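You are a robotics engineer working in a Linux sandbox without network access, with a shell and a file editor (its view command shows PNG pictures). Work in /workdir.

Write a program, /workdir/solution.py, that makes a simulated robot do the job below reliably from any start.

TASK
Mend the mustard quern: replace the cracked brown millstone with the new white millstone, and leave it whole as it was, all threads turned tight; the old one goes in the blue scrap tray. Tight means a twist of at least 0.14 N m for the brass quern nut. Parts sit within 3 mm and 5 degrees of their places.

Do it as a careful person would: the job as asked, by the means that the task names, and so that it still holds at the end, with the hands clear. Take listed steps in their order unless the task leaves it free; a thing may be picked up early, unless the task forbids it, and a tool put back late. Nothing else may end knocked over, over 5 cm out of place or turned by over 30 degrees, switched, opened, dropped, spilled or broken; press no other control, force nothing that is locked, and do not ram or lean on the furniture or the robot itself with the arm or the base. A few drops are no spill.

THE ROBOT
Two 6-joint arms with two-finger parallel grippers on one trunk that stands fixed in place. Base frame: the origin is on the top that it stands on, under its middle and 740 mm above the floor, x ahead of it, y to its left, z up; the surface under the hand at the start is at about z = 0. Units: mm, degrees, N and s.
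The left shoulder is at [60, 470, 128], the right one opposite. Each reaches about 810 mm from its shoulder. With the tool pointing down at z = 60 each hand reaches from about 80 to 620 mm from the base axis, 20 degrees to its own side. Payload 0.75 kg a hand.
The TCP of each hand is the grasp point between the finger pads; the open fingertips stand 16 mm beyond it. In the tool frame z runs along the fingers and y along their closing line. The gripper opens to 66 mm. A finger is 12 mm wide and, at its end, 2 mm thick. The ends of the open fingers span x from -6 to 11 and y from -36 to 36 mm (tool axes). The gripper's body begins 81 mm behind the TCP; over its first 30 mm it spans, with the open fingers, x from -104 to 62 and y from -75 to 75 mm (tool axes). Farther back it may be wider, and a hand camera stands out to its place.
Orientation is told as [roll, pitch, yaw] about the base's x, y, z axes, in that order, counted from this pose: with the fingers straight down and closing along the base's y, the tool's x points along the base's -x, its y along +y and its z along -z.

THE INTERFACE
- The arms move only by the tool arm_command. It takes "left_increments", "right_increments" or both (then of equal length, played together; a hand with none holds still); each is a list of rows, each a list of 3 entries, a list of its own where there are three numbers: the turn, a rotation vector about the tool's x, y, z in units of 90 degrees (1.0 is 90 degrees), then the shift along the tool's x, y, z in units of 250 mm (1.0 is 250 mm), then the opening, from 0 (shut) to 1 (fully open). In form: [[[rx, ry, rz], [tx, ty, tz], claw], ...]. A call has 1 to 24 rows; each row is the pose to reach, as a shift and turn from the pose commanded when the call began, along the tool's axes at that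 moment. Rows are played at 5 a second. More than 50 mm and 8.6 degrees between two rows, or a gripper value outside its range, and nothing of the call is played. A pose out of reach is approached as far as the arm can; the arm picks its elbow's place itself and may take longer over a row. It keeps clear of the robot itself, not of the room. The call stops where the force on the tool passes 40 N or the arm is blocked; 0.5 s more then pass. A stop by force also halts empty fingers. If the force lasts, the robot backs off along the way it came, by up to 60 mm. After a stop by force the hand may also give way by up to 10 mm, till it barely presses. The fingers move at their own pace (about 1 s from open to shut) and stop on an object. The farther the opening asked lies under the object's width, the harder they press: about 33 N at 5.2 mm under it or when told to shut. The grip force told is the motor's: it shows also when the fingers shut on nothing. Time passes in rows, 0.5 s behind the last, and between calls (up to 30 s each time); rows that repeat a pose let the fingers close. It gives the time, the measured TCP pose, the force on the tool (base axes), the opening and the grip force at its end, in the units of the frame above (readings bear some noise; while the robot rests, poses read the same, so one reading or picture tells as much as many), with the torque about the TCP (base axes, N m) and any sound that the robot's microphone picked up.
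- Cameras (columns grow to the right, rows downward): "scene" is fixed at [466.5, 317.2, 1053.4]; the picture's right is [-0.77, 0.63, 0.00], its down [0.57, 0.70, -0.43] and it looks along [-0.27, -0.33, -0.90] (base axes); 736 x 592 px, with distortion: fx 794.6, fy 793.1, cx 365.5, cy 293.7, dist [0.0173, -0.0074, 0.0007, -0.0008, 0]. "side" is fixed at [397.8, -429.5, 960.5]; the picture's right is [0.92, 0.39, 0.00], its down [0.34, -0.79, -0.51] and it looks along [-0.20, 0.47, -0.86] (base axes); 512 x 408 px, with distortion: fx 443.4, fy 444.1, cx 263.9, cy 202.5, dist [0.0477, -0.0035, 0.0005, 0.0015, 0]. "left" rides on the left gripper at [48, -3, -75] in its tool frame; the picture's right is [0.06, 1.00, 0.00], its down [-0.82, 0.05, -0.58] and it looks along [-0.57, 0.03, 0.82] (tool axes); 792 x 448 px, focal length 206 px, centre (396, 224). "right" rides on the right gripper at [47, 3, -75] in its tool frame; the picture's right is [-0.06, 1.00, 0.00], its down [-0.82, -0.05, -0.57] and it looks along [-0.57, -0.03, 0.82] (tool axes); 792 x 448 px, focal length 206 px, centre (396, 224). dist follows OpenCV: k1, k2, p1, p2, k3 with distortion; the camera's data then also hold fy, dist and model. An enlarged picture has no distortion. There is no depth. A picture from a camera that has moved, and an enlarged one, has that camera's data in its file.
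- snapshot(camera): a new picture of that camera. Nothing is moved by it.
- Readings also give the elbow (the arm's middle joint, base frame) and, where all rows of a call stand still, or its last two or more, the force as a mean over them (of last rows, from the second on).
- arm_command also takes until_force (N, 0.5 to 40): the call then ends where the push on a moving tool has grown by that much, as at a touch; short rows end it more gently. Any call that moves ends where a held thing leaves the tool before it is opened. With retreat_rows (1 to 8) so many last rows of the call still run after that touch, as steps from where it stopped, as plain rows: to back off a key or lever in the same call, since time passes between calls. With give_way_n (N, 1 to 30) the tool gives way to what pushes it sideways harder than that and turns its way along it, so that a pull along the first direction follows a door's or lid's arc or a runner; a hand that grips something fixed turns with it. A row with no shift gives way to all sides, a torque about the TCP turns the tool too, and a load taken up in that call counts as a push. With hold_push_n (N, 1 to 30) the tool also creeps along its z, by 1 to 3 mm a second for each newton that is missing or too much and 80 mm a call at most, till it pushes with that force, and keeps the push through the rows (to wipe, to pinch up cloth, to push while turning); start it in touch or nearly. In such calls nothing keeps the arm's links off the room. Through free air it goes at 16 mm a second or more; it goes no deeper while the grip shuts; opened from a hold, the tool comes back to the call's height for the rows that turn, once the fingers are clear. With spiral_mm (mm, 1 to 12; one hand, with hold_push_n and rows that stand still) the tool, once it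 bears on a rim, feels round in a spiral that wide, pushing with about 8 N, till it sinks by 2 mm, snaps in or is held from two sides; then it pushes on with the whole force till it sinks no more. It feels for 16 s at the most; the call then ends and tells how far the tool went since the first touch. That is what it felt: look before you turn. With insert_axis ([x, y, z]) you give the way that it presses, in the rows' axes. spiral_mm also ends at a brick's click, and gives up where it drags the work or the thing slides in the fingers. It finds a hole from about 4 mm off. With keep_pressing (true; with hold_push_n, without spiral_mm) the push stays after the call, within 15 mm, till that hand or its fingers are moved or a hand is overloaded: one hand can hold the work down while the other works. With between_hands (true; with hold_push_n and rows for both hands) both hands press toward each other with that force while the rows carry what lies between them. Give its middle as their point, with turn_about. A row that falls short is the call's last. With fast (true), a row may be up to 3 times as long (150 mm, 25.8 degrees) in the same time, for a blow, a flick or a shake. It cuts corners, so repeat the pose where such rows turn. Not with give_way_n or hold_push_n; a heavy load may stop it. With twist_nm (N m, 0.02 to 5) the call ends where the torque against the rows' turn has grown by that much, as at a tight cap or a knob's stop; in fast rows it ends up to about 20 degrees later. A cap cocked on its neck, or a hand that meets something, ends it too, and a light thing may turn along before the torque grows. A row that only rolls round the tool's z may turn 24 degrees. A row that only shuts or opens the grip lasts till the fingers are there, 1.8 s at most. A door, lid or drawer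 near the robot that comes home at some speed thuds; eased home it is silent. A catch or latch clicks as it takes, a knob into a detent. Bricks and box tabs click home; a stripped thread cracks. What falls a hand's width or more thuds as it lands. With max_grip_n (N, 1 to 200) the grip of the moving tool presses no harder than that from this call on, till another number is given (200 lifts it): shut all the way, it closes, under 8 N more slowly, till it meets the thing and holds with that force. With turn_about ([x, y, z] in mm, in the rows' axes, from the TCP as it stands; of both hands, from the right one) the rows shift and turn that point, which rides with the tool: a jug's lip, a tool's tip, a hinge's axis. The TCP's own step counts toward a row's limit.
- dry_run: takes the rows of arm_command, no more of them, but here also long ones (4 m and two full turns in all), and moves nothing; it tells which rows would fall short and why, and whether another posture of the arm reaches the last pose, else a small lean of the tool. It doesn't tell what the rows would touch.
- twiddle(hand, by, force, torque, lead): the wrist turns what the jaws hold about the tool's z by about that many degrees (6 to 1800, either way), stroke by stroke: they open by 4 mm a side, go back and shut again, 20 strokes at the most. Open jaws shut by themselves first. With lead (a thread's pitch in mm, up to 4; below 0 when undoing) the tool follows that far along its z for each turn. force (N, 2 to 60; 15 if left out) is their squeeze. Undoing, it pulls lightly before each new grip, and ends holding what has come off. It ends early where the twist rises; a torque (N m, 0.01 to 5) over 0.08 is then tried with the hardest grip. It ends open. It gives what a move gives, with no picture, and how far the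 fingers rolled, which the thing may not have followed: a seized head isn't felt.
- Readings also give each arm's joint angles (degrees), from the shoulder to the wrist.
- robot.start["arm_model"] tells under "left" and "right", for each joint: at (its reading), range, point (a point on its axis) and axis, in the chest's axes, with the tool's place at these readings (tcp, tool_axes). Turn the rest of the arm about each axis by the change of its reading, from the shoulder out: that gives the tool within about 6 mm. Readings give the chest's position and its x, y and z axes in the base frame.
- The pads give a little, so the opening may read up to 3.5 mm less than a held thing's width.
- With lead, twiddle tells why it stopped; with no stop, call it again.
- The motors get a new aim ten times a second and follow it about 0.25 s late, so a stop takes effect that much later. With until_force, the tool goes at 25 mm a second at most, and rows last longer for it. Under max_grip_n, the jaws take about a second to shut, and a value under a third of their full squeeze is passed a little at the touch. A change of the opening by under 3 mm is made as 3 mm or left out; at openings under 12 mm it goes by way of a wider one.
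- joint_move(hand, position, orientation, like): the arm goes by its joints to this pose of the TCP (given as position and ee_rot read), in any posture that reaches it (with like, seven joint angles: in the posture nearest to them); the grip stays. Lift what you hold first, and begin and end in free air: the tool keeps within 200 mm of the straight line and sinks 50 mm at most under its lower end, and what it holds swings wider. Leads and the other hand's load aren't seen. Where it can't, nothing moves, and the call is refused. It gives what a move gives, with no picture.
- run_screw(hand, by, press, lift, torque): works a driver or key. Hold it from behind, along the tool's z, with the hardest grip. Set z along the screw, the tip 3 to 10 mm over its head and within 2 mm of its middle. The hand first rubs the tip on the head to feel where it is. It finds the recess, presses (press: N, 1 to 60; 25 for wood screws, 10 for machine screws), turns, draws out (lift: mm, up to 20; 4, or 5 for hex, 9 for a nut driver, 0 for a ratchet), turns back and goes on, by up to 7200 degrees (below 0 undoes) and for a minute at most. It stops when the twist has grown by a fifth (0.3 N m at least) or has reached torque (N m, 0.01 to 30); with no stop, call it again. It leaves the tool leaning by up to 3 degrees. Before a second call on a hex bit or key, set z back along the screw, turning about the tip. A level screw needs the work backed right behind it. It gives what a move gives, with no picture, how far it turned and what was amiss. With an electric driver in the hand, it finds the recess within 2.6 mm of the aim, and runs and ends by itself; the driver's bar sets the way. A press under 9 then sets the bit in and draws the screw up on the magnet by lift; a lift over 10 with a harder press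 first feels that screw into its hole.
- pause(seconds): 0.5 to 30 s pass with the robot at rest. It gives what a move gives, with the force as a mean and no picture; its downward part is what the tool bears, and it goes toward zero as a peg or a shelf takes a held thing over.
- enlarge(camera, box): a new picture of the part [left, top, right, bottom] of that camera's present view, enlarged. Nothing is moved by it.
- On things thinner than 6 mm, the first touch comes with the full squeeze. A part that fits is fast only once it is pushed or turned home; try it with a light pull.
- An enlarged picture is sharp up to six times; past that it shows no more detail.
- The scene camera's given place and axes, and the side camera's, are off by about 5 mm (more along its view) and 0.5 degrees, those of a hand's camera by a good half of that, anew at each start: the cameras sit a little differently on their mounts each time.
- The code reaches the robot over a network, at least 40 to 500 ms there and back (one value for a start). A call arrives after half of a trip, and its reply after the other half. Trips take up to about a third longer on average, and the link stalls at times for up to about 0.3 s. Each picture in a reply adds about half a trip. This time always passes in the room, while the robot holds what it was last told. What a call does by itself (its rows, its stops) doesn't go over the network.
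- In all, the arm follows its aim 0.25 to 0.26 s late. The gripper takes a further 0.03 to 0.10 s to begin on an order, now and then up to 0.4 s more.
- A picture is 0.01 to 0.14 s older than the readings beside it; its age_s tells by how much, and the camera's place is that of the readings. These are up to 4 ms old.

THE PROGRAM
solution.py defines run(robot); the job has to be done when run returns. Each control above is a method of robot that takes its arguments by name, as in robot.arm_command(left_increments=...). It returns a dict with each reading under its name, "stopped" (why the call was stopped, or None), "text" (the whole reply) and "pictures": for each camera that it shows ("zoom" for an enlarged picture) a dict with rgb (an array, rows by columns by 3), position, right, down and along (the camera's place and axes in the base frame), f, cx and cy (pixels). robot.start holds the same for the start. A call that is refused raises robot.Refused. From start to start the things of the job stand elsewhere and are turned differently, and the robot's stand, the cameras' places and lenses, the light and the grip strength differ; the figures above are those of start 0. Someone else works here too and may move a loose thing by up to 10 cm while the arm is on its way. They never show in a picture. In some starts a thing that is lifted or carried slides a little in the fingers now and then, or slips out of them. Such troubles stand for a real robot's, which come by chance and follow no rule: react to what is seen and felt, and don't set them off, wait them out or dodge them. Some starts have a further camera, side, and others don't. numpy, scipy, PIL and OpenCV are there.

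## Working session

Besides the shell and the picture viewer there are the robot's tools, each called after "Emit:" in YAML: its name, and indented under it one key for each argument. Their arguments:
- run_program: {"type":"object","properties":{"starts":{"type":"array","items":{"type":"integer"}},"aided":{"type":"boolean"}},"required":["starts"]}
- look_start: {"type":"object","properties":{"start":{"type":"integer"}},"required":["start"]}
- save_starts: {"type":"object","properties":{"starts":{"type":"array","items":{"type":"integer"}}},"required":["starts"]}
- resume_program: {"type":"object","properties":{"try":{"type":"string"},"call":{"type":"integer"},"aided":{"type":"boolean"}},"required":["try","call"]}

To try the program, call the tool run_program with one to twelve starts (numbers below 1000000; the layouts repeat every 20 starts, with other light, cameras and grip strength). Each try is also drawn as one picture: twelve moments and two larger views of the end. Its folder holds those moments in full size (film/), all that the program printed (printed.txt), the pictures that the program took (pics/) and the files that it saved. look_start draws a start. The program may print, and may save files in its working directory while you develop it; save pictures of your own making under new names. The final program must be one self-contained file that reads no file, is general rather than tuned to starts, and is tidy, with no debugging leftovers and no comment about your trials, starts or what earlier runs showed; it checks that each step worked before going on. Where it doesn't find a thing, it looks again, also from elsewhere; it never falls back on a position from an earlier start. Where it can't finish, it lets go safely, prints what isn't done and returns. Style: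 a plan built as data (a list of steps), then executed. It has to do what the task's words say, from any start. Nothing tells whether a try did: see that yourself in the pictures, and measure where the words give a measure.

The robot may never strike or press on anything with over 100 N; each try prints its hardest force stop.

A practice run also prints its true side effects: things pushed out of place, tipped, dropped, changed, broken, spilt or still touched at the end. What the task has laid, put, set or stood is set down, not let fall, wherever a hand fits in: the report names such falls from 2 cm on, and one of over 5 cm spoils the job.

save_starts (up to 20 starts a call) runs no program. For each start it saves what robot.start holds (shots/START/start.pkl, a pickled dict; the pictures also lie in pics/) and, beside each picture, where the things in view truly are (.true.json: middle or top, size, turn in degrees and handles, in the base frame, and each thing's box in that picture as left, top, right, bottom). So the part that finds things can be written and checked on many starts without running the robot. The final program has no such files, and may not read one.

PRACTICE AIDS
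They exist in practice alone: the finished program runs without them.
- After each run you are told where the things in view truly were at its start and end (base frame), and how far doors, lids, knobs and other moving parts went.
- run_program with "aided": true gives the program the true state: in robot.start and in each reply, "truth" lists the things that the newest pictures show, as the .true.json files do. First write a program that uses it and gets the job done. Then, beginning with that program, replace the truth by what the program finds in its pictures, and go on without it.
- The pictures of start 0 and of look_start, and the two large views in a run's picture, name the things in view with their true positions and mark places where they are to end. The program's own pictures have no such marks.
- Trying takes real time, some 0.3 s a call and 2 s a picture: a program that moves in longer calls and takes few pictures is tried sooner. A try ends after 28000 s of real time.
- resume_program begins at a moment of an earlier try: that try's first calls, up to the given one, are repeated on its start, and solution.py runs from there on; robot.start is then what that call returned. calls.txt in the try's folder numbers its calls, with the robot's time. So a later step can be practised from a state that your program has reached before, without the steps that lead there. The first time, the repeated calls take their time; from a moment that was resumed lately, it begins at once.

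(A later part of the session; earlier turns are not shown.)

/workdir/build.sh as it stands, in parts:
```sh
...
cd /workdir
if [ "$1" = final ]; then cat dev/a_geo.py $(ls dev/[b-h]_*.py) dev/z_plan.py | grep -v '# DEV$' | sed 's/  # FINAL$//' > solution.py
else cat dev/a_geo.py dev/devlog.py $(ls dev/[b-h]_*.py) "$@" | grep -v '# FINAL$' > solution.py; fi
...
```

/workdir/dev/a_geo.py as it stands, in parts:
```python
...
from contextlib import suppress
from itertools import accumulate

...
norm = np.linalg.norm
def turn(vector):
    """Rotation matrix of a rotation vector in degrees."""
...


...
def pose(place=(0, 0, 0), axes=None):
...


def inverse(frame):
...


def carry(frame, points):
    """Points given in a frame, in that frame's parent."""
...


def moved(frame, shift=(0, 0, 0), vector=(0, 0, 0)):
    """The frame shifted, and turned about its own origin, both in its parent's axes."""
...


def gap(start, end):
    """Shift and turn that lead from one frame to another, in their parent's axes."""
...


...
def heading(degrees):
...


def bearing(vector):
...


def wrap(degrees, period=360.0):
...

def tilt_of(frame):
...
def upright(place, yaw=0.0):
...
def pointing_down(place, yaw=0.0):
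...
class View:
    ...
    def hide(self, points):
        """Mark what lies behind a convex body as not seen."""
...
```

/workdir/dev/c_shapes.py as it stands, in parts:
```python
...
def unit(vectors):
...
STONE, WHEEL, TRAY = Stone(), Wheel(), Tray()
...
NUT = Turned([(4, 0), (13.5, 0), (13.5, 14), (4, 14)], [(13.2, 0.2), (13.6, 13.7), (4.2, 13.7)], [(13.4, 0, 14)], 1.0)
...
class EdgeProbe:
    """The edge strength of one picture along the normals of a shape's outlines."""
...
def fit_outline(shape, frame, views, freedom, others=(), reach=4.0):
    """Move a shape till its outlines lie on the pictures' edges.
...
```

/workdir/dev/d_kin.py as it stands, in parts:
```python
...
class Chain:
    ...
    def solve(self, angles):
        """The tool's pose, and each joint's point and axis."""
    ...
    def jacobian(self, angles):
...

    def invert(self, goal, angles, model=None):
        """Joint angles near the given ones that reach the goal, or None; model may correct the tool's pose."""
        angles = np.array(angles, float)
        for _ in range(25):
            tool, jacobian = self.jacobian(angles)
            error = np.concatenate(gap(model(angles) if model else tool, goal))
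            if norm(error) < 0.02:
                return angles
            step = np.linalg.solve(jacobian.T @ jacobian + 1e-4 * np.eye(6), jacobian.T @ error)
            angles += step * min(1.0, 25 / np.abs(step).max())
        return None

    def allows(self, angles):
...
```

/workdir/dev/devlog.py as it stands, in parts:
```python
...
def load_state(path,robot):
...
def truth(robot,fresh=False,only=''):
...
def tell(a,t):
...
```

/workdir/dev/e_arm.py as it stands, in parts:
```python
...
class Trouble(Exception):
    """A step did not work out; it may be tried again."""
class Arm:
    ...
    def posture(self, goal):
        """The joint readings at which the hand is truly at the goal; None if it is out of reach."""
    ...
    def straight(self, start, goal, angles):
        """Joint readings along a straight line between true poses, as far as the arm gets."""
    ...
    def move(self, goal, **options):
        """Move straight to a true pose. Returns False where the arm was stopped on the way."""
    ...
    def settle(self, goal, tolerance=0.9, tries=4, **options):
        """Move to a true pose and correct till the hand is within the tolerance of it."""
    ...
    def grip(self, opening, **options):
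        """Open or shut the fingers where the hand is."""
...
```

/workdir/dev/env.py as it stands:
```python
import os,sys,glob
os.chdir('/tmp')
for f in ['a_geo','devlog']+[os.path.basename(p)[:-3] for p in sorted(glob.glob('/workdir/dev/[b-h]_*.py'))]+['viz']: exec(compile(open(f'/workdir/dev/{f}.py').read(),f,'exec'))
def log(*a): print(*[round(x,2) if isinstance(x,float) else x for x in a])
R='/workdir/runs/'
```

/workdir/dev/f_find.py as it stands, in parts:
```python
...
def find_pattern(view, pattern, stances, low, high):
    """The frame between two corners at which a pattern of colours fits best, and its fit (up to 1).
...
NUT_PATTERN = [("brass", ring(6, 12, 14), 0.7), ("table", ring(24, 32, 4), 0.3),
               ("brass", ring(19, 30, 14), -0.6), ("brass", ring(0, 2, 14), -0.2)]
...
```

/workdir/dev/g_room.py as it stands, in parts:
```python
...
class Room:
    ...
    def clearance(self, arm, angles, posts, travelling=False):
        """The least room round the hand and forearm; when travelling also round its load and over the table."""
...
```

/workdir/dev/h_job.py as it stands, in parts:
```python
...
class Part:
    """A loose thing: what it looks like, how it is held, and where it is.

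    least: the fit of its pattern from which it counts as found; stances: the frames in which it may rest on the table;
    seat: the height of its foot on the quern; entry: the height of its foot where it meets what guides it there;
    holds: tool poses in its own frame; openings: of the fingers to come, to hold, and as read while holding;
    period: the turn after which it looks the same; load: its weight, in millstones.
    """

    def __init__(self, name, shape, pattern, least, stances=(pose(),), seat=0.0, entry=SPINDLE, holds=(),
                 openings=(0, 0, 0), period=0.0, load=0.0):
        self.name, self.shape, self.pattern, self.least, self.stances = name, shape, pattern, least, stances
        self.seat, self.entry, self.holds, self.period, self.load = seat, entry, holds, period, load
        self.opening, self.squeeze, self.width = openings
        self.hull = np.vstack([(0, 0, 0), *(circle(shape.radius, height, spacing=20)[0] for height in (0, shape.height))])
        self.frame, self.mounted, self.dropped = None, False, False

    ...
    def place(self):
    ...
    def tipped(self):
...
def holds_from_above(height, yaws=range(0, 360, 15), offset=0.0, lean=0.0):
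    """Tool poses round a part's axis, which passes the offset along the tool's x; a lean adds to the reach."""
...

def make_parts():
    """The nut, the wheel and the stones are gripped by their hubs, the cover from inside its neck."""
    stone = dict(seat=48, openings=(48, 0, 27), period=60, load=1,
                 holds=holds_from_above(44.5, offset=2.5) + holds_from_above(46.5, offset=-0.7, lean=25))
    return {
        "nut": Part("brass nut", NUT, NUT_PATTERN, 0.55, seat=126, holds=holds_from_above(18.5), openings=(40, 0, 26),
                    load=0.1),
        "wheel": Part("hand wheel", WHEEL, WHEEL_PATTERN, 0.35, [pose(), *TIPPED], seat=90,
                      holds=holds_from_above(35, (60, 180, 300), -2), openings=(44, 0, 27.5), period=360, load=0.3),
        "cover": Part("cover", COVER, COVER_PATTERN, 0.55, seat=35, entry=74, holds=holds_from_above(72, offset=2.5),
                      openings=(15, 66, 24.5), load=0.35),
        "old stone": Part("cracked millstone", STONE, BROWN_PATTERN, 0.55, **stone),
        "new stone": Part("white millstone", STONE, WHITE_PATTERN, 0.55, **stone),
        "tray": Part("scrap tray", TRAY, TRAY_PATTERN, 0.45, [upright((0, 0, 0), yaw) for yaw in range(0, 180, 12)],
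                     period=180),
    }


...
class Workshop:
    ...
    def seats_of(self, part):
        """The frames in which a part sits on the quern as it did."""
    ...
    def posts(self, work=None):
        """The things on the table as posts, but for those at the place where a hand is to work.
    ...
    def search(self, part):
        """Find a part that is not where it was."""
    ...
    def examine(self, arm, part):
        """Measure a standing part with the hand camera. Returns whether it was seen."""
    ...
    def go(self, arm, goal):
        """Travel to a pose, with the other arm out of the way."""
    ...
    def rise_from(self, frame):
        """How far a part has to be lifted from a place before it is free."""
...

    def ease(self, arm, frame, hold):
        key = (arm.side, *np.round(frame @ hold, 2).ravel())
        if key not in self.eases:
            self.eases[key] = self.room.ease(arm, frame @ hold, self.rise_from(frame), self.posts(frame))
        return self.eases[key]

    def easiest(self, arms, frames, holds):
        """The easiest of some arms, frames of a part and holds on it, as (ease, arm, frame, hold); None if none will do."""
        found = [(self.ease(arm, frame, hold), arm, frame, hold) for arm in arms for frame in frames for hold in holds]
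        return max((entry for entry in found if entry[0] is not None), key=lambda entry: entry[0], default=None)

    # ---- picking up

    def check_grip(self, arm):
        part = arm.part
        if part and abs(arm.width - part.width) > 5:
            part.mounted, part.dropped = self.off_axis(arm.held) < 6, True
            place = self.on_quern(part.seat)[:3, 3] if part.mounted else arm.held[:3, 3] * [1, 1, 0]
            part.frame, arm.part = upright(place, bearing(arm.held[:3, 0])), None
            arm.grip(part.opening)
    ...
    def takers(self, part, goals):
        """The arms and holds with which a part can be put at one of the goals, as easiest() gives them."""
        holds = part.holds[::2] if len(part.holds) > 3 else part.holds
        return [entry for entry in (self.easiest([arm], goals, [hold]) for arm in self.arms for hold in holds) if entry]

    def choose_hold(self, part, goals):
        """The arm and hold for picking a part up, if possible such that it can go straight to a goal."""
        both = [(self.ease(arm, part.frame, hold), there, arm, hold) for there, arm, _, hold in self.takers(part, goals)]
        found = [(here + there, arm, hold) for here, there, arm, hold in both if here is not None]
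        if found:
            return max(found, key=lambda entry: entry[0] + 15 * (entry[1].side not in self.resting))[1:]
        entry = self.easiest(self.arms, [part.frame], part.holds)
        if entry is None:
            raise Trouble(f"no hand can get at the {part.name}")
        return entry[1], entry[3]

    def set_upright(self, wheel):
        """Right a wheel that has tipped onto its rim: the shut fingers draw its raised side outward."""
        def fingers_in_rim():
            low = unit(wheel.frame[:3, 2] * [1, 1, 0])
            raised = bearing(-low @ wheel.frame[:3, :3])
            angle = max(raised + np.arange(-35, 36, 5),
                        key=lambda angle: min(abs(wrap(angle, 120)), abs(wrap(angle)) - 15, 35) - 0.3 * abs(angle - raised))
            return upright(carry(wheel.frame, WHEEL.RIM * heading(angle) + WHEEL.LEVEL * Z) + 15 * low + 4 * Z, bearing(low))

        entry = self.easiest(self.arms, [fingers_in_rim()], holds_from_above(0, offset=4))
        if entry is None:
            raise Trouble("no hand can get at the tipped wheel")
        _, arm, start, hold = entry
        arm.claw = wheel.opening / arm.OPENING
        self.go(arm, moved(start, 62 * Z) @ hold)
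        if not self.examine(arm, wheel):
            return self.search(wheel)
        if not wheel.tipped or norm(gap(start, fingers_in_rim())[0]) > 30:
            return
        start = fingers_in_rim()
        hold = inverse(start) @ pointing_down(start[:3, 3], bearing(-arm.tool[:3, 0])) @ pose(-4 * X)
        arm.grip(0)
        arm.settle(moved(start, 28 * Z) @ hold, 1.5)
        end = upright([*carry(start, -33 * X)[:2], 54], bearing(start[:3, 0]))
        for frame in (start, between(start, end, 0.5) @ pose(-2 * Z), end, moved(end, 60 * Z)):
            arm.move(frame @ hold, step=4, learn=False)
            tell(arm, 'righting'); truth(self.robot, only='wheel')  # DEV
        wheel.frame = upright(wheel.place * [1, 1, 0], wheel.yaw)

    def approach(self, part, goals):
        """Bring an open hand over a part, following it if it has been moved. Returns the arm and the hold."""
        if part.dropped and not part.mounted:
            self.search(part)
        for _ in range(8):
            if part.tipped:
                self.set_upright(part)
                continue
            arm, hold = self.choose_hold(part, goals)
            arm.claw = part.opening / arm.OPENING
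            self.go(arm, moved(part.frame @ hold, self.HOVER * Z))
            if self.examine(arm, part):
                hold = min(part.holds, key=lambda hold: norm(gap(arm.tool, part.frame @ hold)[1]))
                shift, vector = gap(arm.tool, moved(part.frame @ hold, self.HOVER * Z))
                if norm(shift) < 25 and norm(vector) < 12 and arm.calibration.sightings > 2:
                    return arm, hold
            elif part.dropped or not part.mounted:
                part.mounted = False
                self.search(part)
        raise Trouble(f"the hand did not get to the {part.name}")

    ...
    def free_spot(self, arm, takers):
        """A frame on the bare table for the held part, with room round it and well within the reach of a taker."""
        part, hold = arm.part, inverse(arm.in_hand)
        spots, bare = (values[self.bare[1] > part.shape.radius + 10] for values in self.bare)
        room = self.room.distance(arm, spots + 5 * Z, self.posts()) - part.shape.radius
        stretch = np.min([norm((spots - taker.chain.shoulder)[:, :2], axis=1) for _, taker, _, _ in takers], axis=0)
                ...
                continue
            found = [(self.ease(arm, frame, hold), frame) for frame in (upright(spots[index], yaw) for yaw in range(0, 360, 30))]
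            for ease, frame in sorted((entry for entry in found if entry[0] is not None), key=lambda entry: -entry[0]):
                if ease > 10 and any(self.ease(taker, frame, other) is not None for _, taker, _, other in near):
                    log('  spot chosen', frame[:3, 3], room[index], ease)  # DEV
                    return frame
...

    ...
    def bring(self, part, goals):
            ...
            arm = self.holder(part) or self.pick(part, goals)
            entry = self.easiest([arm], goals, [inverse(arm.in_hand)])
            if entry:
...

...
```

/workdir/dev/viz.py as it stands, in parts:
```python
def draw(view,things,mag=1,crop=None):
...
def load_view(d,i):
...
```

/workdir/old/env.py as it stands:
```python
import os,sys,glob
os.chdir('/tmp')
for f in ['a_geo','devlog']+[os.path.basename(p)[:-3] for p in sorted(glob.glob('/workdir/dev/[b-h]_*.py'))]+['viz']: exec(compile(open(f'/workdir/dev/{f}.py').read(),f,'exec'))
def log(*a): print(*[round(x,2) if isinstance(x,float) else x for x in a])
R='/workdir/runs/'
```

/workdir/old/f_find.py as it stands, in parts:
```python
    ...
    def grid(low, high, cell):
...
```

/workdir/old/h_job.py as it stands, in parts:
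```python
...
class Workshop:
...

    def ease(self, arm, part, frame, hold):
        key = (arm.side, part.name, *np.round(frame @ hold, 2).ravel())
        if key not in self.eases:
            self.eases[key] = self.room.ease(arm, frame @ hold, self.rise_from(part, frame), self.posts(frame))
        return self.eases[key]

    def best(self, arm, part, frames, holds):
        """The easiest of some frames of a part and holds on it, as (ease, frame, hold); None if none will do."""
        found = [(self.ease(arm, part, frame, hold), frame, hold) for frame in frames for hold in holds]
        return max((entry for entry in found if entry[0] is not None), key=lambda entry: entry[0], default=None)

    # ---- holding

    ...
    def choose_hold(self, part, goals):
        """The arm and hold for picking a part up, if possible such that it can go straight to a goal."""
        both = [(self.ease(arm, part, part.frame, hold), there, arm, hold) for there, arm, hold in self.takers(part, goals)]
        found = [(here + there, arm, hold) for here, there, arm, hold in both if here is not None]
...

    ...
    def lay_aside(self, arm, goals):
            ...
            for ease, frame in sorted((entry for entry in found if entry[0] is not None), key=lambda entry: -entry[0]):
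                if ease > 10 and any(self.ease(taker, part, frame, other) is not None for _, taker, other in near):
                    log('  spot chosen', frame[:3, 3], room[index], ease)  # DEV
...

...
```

```bash
cd /workdir; python3 - <<'E'
def sub(p,a,b,n=1):
    s=open(p).read(); assert s.count(a)>=1,(p,a); 
    if n: assert s.count(a)==n,(p,a,s.count(a))
    open(p,'w').write(s.replace(a,b))
def cut(p,a,b,new):
    s=open(p).read(); i=s.index(a); j=s.index(b,i) if b else len(s); open(p,'w').write(s[:i]+new+s[j:])
open('/workdir/dev/edit.py','w').write('''def sub(p,a,b,n=1):
    p='/workdir/dev/'+p; s=open(p).read(); assert s.count(a)==n,(p,a,s.count(a))
    open(p,'w').write(s.replace(a,b))
def cut(p,a,b,new):
    p='/workdir/dev/'+p; s=open(p).read(); i=s.index(a); j=s.index(b,i) if b else len(s); open(p,'w').write(s[:i]+new+s[j:])
''')
E
python3 - <<'E'
exec(open('/workdir/dev/edit.py').read())
sub('a_geo.py','from itertools import accumulate','from itertools import accumulate, product')
sub('d_kin.py','''    def invert(self''','''    def burden(self, angles, load):
        """The share of the shoulder motor's strength that it takes to lift the arm with a load."""
        tool, points, _ = self.solve(angles)
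        levers = norm((np.array([points[2], points[4], tool[:3, 3]]) - self.shoulder)[:, :2], axis=1)
        return levers @ [1.85, 1.8, 0.4 + 0.42 * load] / 1850

    def invert(self''')
cut('g_room.py','    def ease(',None,'''    def ease(self, arm, goal, rise, load, posts):
        """How well a hand can work at a pose and rise from it with a load; None if it cannot."""
        worst, strain = 45.0, 0.0
        for frame in (moved(goal, rise * Z), goal):
            angles = arm.posture(frame)
            burden = np.inf if angles is None else arm.chain.burden(angles, load)
            if burden > 1 or abs(angles[5]) > 160:
                return None
            worst = min(worst, self.clearance(arm, angles, posts))
            strain = max(strain, 0.1 * abs(angles[5]) + 0.7 * max(0, 48 - angles[2]) + 0.5 * max(0, 30 - angles[4])
                         + 200 * max(0, burden - 0.88))
        return worst - strain - 0.5 * (180 - tilt_of(goal)) if worst > 6 else None

    def across(self, arm, start, end, posts, need, swerve=(0, 0, 0)):
        """The line of joint readings between two postures, bowed by a swerve; None if it lacks the room needed."""
        shares = np.linspace(0, 1, 25)[:, None]
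        bulge = np.linalg.lstsq(arm.chain.jacobian((start + end) / 2)[1], [*swerve, 0, 0, 0], rcond=1e-3)[0]
        line = start + shares * (end - start) + 4 * shares * (1 - shares) * bulge
        free = all((not any(swerve) or arm.chain.allows(line[k]) and arm.chain.burden(line[k], arm.load) < 1)
                   and self.clearance(arm, line[k], posts, True) >= need
                   for k in sorted(range(1, 24), key=lambda k: k % 4))
        return list(line) if free else None

    def detour(self, arm, start, end, posts, need):
        """Three lines that lead from one posture to another by way of scattered ones; None if there are none."""
        chance = np.random.default_rng(0)
        changes = chance.normal(size=(300, 6)) * [16, 16, 20, 0, 0, 45]
        changes[:, 4] = -changes[:, 1] - changes[:, 2]
        stops = [angles for angles in start + chance.random((300, 1)) * (end - start) + changes
                 if arm.chain.allows(angles) and arm.chain.burden(angles, arm.load) < 0.95
                 and self.clearance(arm, angles, posts, True) > need + 8]
        outs = [line for line in (self.across(arm, start, angles, posts, need) for angles in stops) if line]
        backs = [line for line in (self.across(arm, angles, end, posts, need) for angles in stops) if line]
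        ways = sorted(product(outs, backs), key=lambda way: norm(np.diff([start, way[0][-1], way[1][0], end], axis=0), axis=1).sum())
        for out, back in ways[:300]:
            line = self.across(arm, out[-1], back[0], posts, need)
            if line:
                return [out, line, back]
        return None

    def route(self, arm, goal, posts):
        """Lines of joint readings that lead to the goal: up, across or by a detour, and down."""
        last = arm.posture(goal)
        if last is None:
            raise Trouble(f"the {arm.side} arm cannot reach {np.round(goal[:3, 3])}")
        up, down = columns = [arm.straight(frame, moved(frame, 210 * Z), angles)[0]
                              for frame, angles in ((arm.tool, arm.angles), (goal, last))]
        rooms = [[self.clearance(arm, angles, posts, True) for angles in column] for column in columns]
        need = min(self.MARGIN, max(rooms[0]) - 3, max(rooms[1]) - 3)
        levels = [[i for i, room in enumerate(column) if room >= need] for column in rooms]
        choices = sorted((i + j + 0.03 * abs(i - j) + 0.1 * norm(swerve), i, j, swerve)
                         for i in levels[0] for j in levels[1] for swerve in self.SWERVES)
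        for _, i, j, swerve in choices[:400]:
            line = self.across(arm, up[i], down[j], posts, need - 3, swerve)
            if line:
                log('  route', i, j, swerve, need)  # DEV
                return [up[:i + 1], line, down[j::-1]]
        i, j = (column[:4][-1] for column in levels)
        for room in (need - 3, need - 10):
            lines = self.detour(arm, up[i], down[j], posts, room)
            if lines:
                log('  route DETOUR', room)  # DEV
                return [up[:i + 1], *lines, down[j::-1]]
        raise Trouble(f"the {arm.side} arm has no free way to {np.round(goal[:3, 3])}")
''')
h='h_job.py'
cut(h,'    def ease(','    # ---- picking up','''    def ease(self, arm, part, frame, hold):
        key = (arm.side, part.load, *np.round(frame @ hold, 2).ravel())
        if key not in self.eases:
            self.eases[key] = self.room.ease(arm, frame @ hold, self.rise_from(frame), part.load, self.posts(frame))
        return self.eases[key]

    def easiest(self, arms, part, frames, holds):
        """The easiest of some arms, frames of a part and holds on it, as (ease, arm, frame, hold); None if none will do."""
        found = [(self.ease(arm, part, frame, hold), arm, frame, hold) for arm, frame, hold in product(arms, frames, holds)]
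        return max((entry for entry in found if entry[0] is not None), key=lambda entry: entry[0], default=None)

''')
sub(h,'(self.easiest([arm], goals, [hold]) for arm in self.arms for hold in holds)','(self.easiest([arm], part, goals, [hold]) for arm, hold in product(self.arms, holds))')
sub(h,'both = [(self.ease(arm, part.frame, hold)','both = [(self.ease(arm, part, part.frame, hold)')
sub(h,'self.easiest(self.arms, [part.frame], part.holds)','self.easiest(self.arms, part, [part.frame], part.holds)')
sub(h,'found = [(self.ease(arm, frame, hold), frame) for frame in (upright(spots[index], yaw) for yaw in range(0, 360, 30))]','''frames = [upright(spots[index], yaw) for yaw in range(0, 360, 30)]
            found = [(self.ease(arm, part, frame, hold), frame) for frame in frames]''')
sub(h,'self.ease(taker, frame, other)','self.ease(taker, part, frame, other)')
sub(h,'self.easiest([arm], goals, [inverse(arm.in_hand)])','self.easiest([arm], part, goals, [inverse(arm.in_hand)])')
cut(h,'    def set_upright(','    def approach(','''    def set_upright(self, part):
        """Right a part that has tipped over, with a stroke of the shut fingers."""
        planned = part.righting(part.frame)[0]
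        entry = self.easiest(self.arms, part, [planned], holds_from_above(0, offset=4))
        if entry is None:
            raise Trouble(f"no hand can get at the tipped {part.name}")
        _, arm, _, hold = entry
        arm.claw = part.opening / arm.OPENING
        self.go(arm, moved(planned, 55 * Z) @ hold)
        if not self.examine(arm, part):
            return self.search(part)
        if not part.tipped or norm(gap(planned, part.righting(part.frame)[0])[0]) > 50:
            return
        places, yaw = [frame[:3, 3] for frame in part.righting(part.frame)], bearing(-arm.tool[:3, 0])
        tools = [pointing_down(place, yaw) @ pose(-4 * X) for place in places]
        arm.grip(0)
        arm.settle(moved(tools[0], 28 * Z), 1.5)
        for tool in (*tools, moved(tools[-1], 50 * Z)):
            arm.move(tool, step=3.5, learn=False)
            tell(arm, 'righting'); truth(self.robot, only='wheel nut')  # DEV
        part.frame = upright(part.place * [1, 1, 0], part.yaw)

''')
sub(h,'''def make_parts():''','''def wheel_righting(frame):
    """The fingers' way to right a wheel that has tipped onto its rim: they draw its raised side outward."""
    low = unit(frame[:3, 2] * [1, 1, 0])
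    raised = bearing(-low @ frame[:3, :3])
    angle = max(raised + np.arange(-35, 36, 5),
                key=lambda angle: min(abs(wrap(angle, 120)), abs(wrap(angle)) - 15, 35) - 0.3 * abs(angle - raised))
    start = carry(frame, WHEEL.RIM * heading(angle) + WHEEL.LEVEL * Z) + 15 * low + 4 * Z
    end = [*(start - 33 * low)[:2], 54]
    return [pose(start), pose((start + end) / 2 - 2 * Z), pose(end)]


def nut_righting(frame):
    """The fingers' way to lay down a nut that stands on its rim: they push its top over."""
    middle, axis = carry(frame, 7 * Z) * [1, 1, 0], unit(frame[:3, 2] * [1, 1, 0])
    return [pose(middle + way * axis + 36 * Z) for way in (22, -14)]


def make_parts():''')
sub(h,'''    period: the turn after which it looks the same; load: its weight, in millstones.
''','''    period: the turn after which it looks the same; load: its weight, in millstones;
    falls: more stances, told by their outline alone; righting: gives the fingers' way that rights it when tipped.
''')
sub(h,'openings=(0, 0, 0), period=0.0, load=0.0):','openings=(0, 0, 0), period=0.0, load=0.0, falls=(), righting=None):')
sub(h,'        self.opening, self.squeeze, self.width = openings\n','        self.opening, self.squeeze, self.width = openings\n        self.falls, self.righting = falls, righting\n')
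sub(h,'''Part("brass nut", NUT, NUT_PATTERN, 0.55, seat=126, holds=holds_from_above(18.5), openings=(40, 0, 26),
                    load=0.1),''','''Part("brass nut", NUT, NUT_PATTERN, 0.5, seat=126, holds=holds_from_above(18.5), openings=(40, 0, 26),
                    load=0.1, falls=ON_RIM, righting=nut_righting),''')
sub(h,'openings=(44, 0, 27.5), period=360, load=0.3),','openings=(44, 0, 27.5), period=360, load=0.3,\n                      righting=wheel_righting),')
open('/workdir/dev/f_find.py','a').write('ON_RIM = [pose(13.5 * Z, turn(90 * heading(angle))) @ pose(-7 * Z) for angle in range(0, 180, 12)]\n')
E
cat > /tmp/k.py <<'E'
exec(open('/workdir/dev/env.py').read())
import time,re
p=sorted(glob.glob(R+'026_start13/state_c*.pkl'))[0]
shop,n=load_state(p,None)
part=shop.parts['cover'];shop.eases.clear()
arm,hold=shop.choose_hold(part,shop.seats_of(part))
t=time.time();legs=shop.room.route(arm,moved(part.frame@hold,50*Z),shop.posts());print(time.time()-t)
for l in legs: print(l[-1],arm.chain.solve(l[-1])[0][:3,3])
d=R+'026_start8';L=open(d+'/log.txt').read().split('nut slipped')[1]
ims=[]
for i in [int(x) for x in re.findall(r'view (\d+)',L)][:9]:
    v=load_view(d,i)
    f,fit=find_pattern(v,NUT_PATTERN,[pose()],np.array([20,90.]),np.array([220,290.]))
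    if v.size[0]==736: print(i,'scene',f[:3,3],fit);continue
    t=time.time();res=[fit_outline(NUT,moved(s,f[:3,3]),[v],[6,6,.5,1,1,7],reach=6) for s in [pose(),*ON_RIM]]
    b=max(res,key=lambda e:e[1]);print(i,f[:3,3],'%.2f'%fit,np.array([r[1] for r in res]),carry(b[0],7*Z),bearing(b[0][:3,2]),time.time()-t)
    ims.append(draw(v,[(NUT,b[0])],2,300))
cv2.imwrite('/tmp/m.png',grid(ims,4))
E
python3 /tmp/k.py
```

```text
  route DETOUR 14.25
2.246907949447632
[83.15 28.44 53.33 -2.06 92.34 12.54] [128.56  38.31 207.89]
[78.59 13.02 68.56 -1.96 94.58 13.17] [153.14 -44.03 251.7 ]
[84.76 -9.79 98.74 -1.84 89.65  4.22] [  95.16 -159.18  239.76]
[107.51 -15.18 119.13  -1.82  75.07 -16.89] [ -16.3  -207.05  161.24]
[107.51 -12.44 125.41  -1.82  66.01 -16.89] [ -16.56 -207.34  117.11]
80 scene [114.34 186.47   0.  ] 0.5616061091423035
81 [117.38 182.5    0.  ] 0.58 [0.55 0.59 0.48 0.51 0.51 0.51 0.41 0.47 0.47 0.4  0.72 0.92 0.96 0.94 0.96 0.36] [116.74 187.18  13.11] 45.31026450610223 0.39169907569885254
82 [117.5  188.67   0.  ] 0.63 [0.49 0.49 0.48 0.53 0.5  0.59 0.53 0.41 0.44 0.47 0.75 0.7  0.88 0.87 0.76 0.56] [116.56 188.03  12.28] 47.32796527286552 0.43258142471313477
83 [113.9 187.4   0. ] 0.70 [0.53 0.43 0.66 0.59 0.71 0.52 0.71 0.59 0.59 0.52 0.47 0.57 0.78 0.83 0.84 0.48] [117.64 187.23  13.22] 45.659910289104545 0.4218912124633789
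84 [117.12 185.19   0.  ] 0.77 [0.51 0.52 0.64 0.63 0.62 0.62 0.56 0.64 0.56 0.52 0.59 0.88 0.85 0.87 0.66 0.59] [117.74 187.16  13.47] 44.187016152888184 0.4614994525909424
85 [117.3 186.4   0. ] 0.73 [0.63 0.55 0.66 0.54 0.63 0.6  0.77 0.61 0.58 0.59 0.66 0.91 0.92 0.93 0.65 0.52] [117.44 186.93  12.93] 46.13724874627763 0.41324591636657715
86 [116.83 185.5    0.  ] 0.77 [0.52 0.52 0.59 0.6  0.64 0.64 0.61 0.64 0.53 0.48 0.49 0.88 0.87 0.87 0.82 0.52] [117.77 187.15  13.55] 43.709494260296246 0.44718503952026367
87 [117.   186.75   0.  ] 0.75 [0.58 0.47 0.64 0.52 0.68 0.7  0.71 0.58 0.56 0.51 0.51 0.49 0.89 0.89 0.9  0.56] [117.42 187.14  13.04] 45.092650530869946 0.4300713539123535
88 [117.21 185.26   0.  ] 0.76 [0.51 0.5  0.6  0.57 0.65 0.57 0.61 0.67 0.66 0.53 0.5  0.88 0.89 0.89 0.89 0.45] [117.72 187.32  13.69] 44.58246173335146 0.40459179878234863
```

View /tmp/m.png

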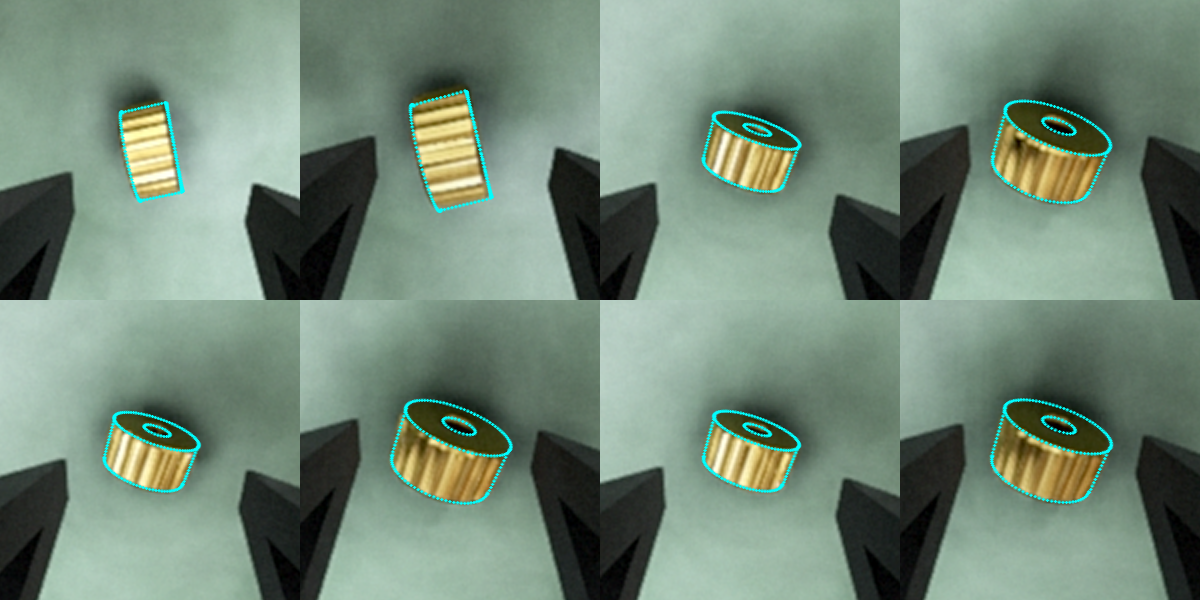

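```bash
cd /workdir; cat > /tmp/k.py <<'E'
exec(open('/workdir/dev/env.py').read())
import time,re
ims=[]
for d in sorted(glob.glob(R+'02[56]_*')):
    L=open(d+'/log.txt').read().split('\n')
    if not os.path.exists(d+'/state_7.pkl'): continue
    shop,n=load_state(d+'/state_7.pkl',None);tray=shop.parts['tray'].frame;old=shop.parts['old stone']
    z=54;out=[]
    for i,l in enumerate(L):
        m=re.match(r'\s+held \S+ z (\S+)',l)
        if m: z=float(m.group(1))
        if 'surface blue' in l:
            v=load_view(d,int(L[i-1].split()[1]))
            f,s=fit_outline(STONE,upright([*old.place[:2],z],old.yaw),[v],[4,4,3,2,2,3],reach=6)
            v.hide(carry(f,old.hull*[1.05,1.05,1]))
            g,s=fit_outline(TRAY,tray,[v],[8,8,0,0,0,7],reach=10)
            w=[fit_outline(TRAY,moved(tray,r*heading(a)),[v],[8,8,0,0,0,7],reach=10)[1] for a in range(0,360,45) for r in (25,60)]
            out.append('z%.0f %s %.1f s%.2f n%d wrong %.2f'%(z,gap(tray,g)[0][:2].round(1),gap(tray,g)[1][2],s,EdgeProbe(v,TRAY,g,[],2).count,max(w)))
            if len(ims)<6: ims.append(draw(v,[(TRAY,g)]))
    print(d[-11:],' | '.join(out))
cv2.imwrite('/tmp/m.png',cv2.resize(grid(ims,2),None,fx=.7,fy=.7))
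E
python3 /tmp/k.py
```

```text
025_start11 z52 [0.  0.2] 0.0 s0.98 n114 wrong 0.66 | z4 [0.4 0.6] 0.1 s0.84 n120 wrong 0.55
025_start21 z52 [-1.  -4.9] -0.7 s0.83 n104 wrong 0.76 | z4 [-2.6 -1.7] -0.7 s0.86 n101 wrong 0.89
026_start12 z53 [-0.3 -0.2] -0.0 s1.00 n40 wrong 0.92 | z3 [-1.  -0.2] -0.1 s0.54 n99 wrong 0.59
026_start13 z52 [-0.   0.2] -0.1 s0.78 n68 wrong 0.53 | z5 [0.8 2.2] -0.3 s0.73 n109 wrong 0.70
026_start16 z54 [-0.3 -0.2] -0.2 s1.00 n40 wrong 0.90 | z4 [ 0.3 -1. ] -0.3 s0.74 n101 wrong 0.92
026_start18 z53 [-0.5 -0.3] 0.5 s0.98 n54 wrong 0.76 | z4 [-0.4  0.8] 0.2 s0.67 n94 wrong 0.85
026_start25 z53 [ 0.7 -1.3] 1.0 s0.76 n85 wrong 0.77 | z5 [ 1.1 -2. ] 0.8 s0.73 n109 wrong 0.60
026_start27 z54 [0. 0.] 0.2 s0.84 n38 wrong 0.76 | z3 [-0.4 -0.1] 0.3 s0.43 n101 wrong 0.49
026_start29 z54 [-3.9 -3. ] 1.0 s0.59 n39 wrong 0.65 | z47 [0.3 0.3] 0.4 s0.56 n82 wrong 0.54 | z2 [ 0.6 -0.4] -1.0 s0.49 n100 wrong 0.54
026_start30 z52 [ 0.1 -0.5] 0.0 s1.00 n67 wrong 0.62 | z3 [0.1 0.4] -0.6 s0.64 n110 wrong 0.60
026_start34 z53 [-0.9 -3.3] 0.8 s1.00 n72 wrong 0.67 | z3 [-1.  -3.7] 0.4 s0.74 n110 wrong 0.57
026_start35 z54 [-0.1  0.2] -0.1 s1.00 n104 wrong 0.66 | z3 [0.1 0.6] -0.1 s0.91 n101 wrong 0.51
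026_start37 z58 [0.3 0.1] -0.2 s0.98 n59 wrong 0.67 | z4 [1.6 1.9] 0.0 s0.62 n104 wrong 0.75
/026_start8 z53 [ 0. -0.] 0.0 s0.93 n75 wrong 0.60 | z3 [-0.3  0.6] -0.1 s0.68 n103 wrong 0.49
```

```bash
cd /workdir && ls && wc -l dev/*.py && df -h . | tail -1
```

```text
__pycache__
build.sh
dev
ev.py
lg.sh
mont.py
mv.py
old
pics
runs
shots
solution.py
start0
sv.py
   143 dev/a_geo.py
   127 dev/b_table.py
    29 dev/base0.py
   263 dev/c_shapes.py
   123 dev/d_kin.py
    72 dev/devlog.py
    17 dev/e1.py
    29 dev/e2.py
   224 dev/e_arm.py
     5 dev/edit.py
     5 dev/env.py
   169 dev/f_find.py
   113 dev/g_room.py
   735 dev/h_job.py
    37 dev/viz.py
    11 dev/x3.py
    33 dev/x4.py
    35 dev/x5.py
    32 dev/x6.py
    47 dev/x7.py
    16 dev/x8.py
    24 dev/x9.py
    53 dev/z_plan.py
  2342 total
/dev/vda        252G  5.3G   76G   7% /
```

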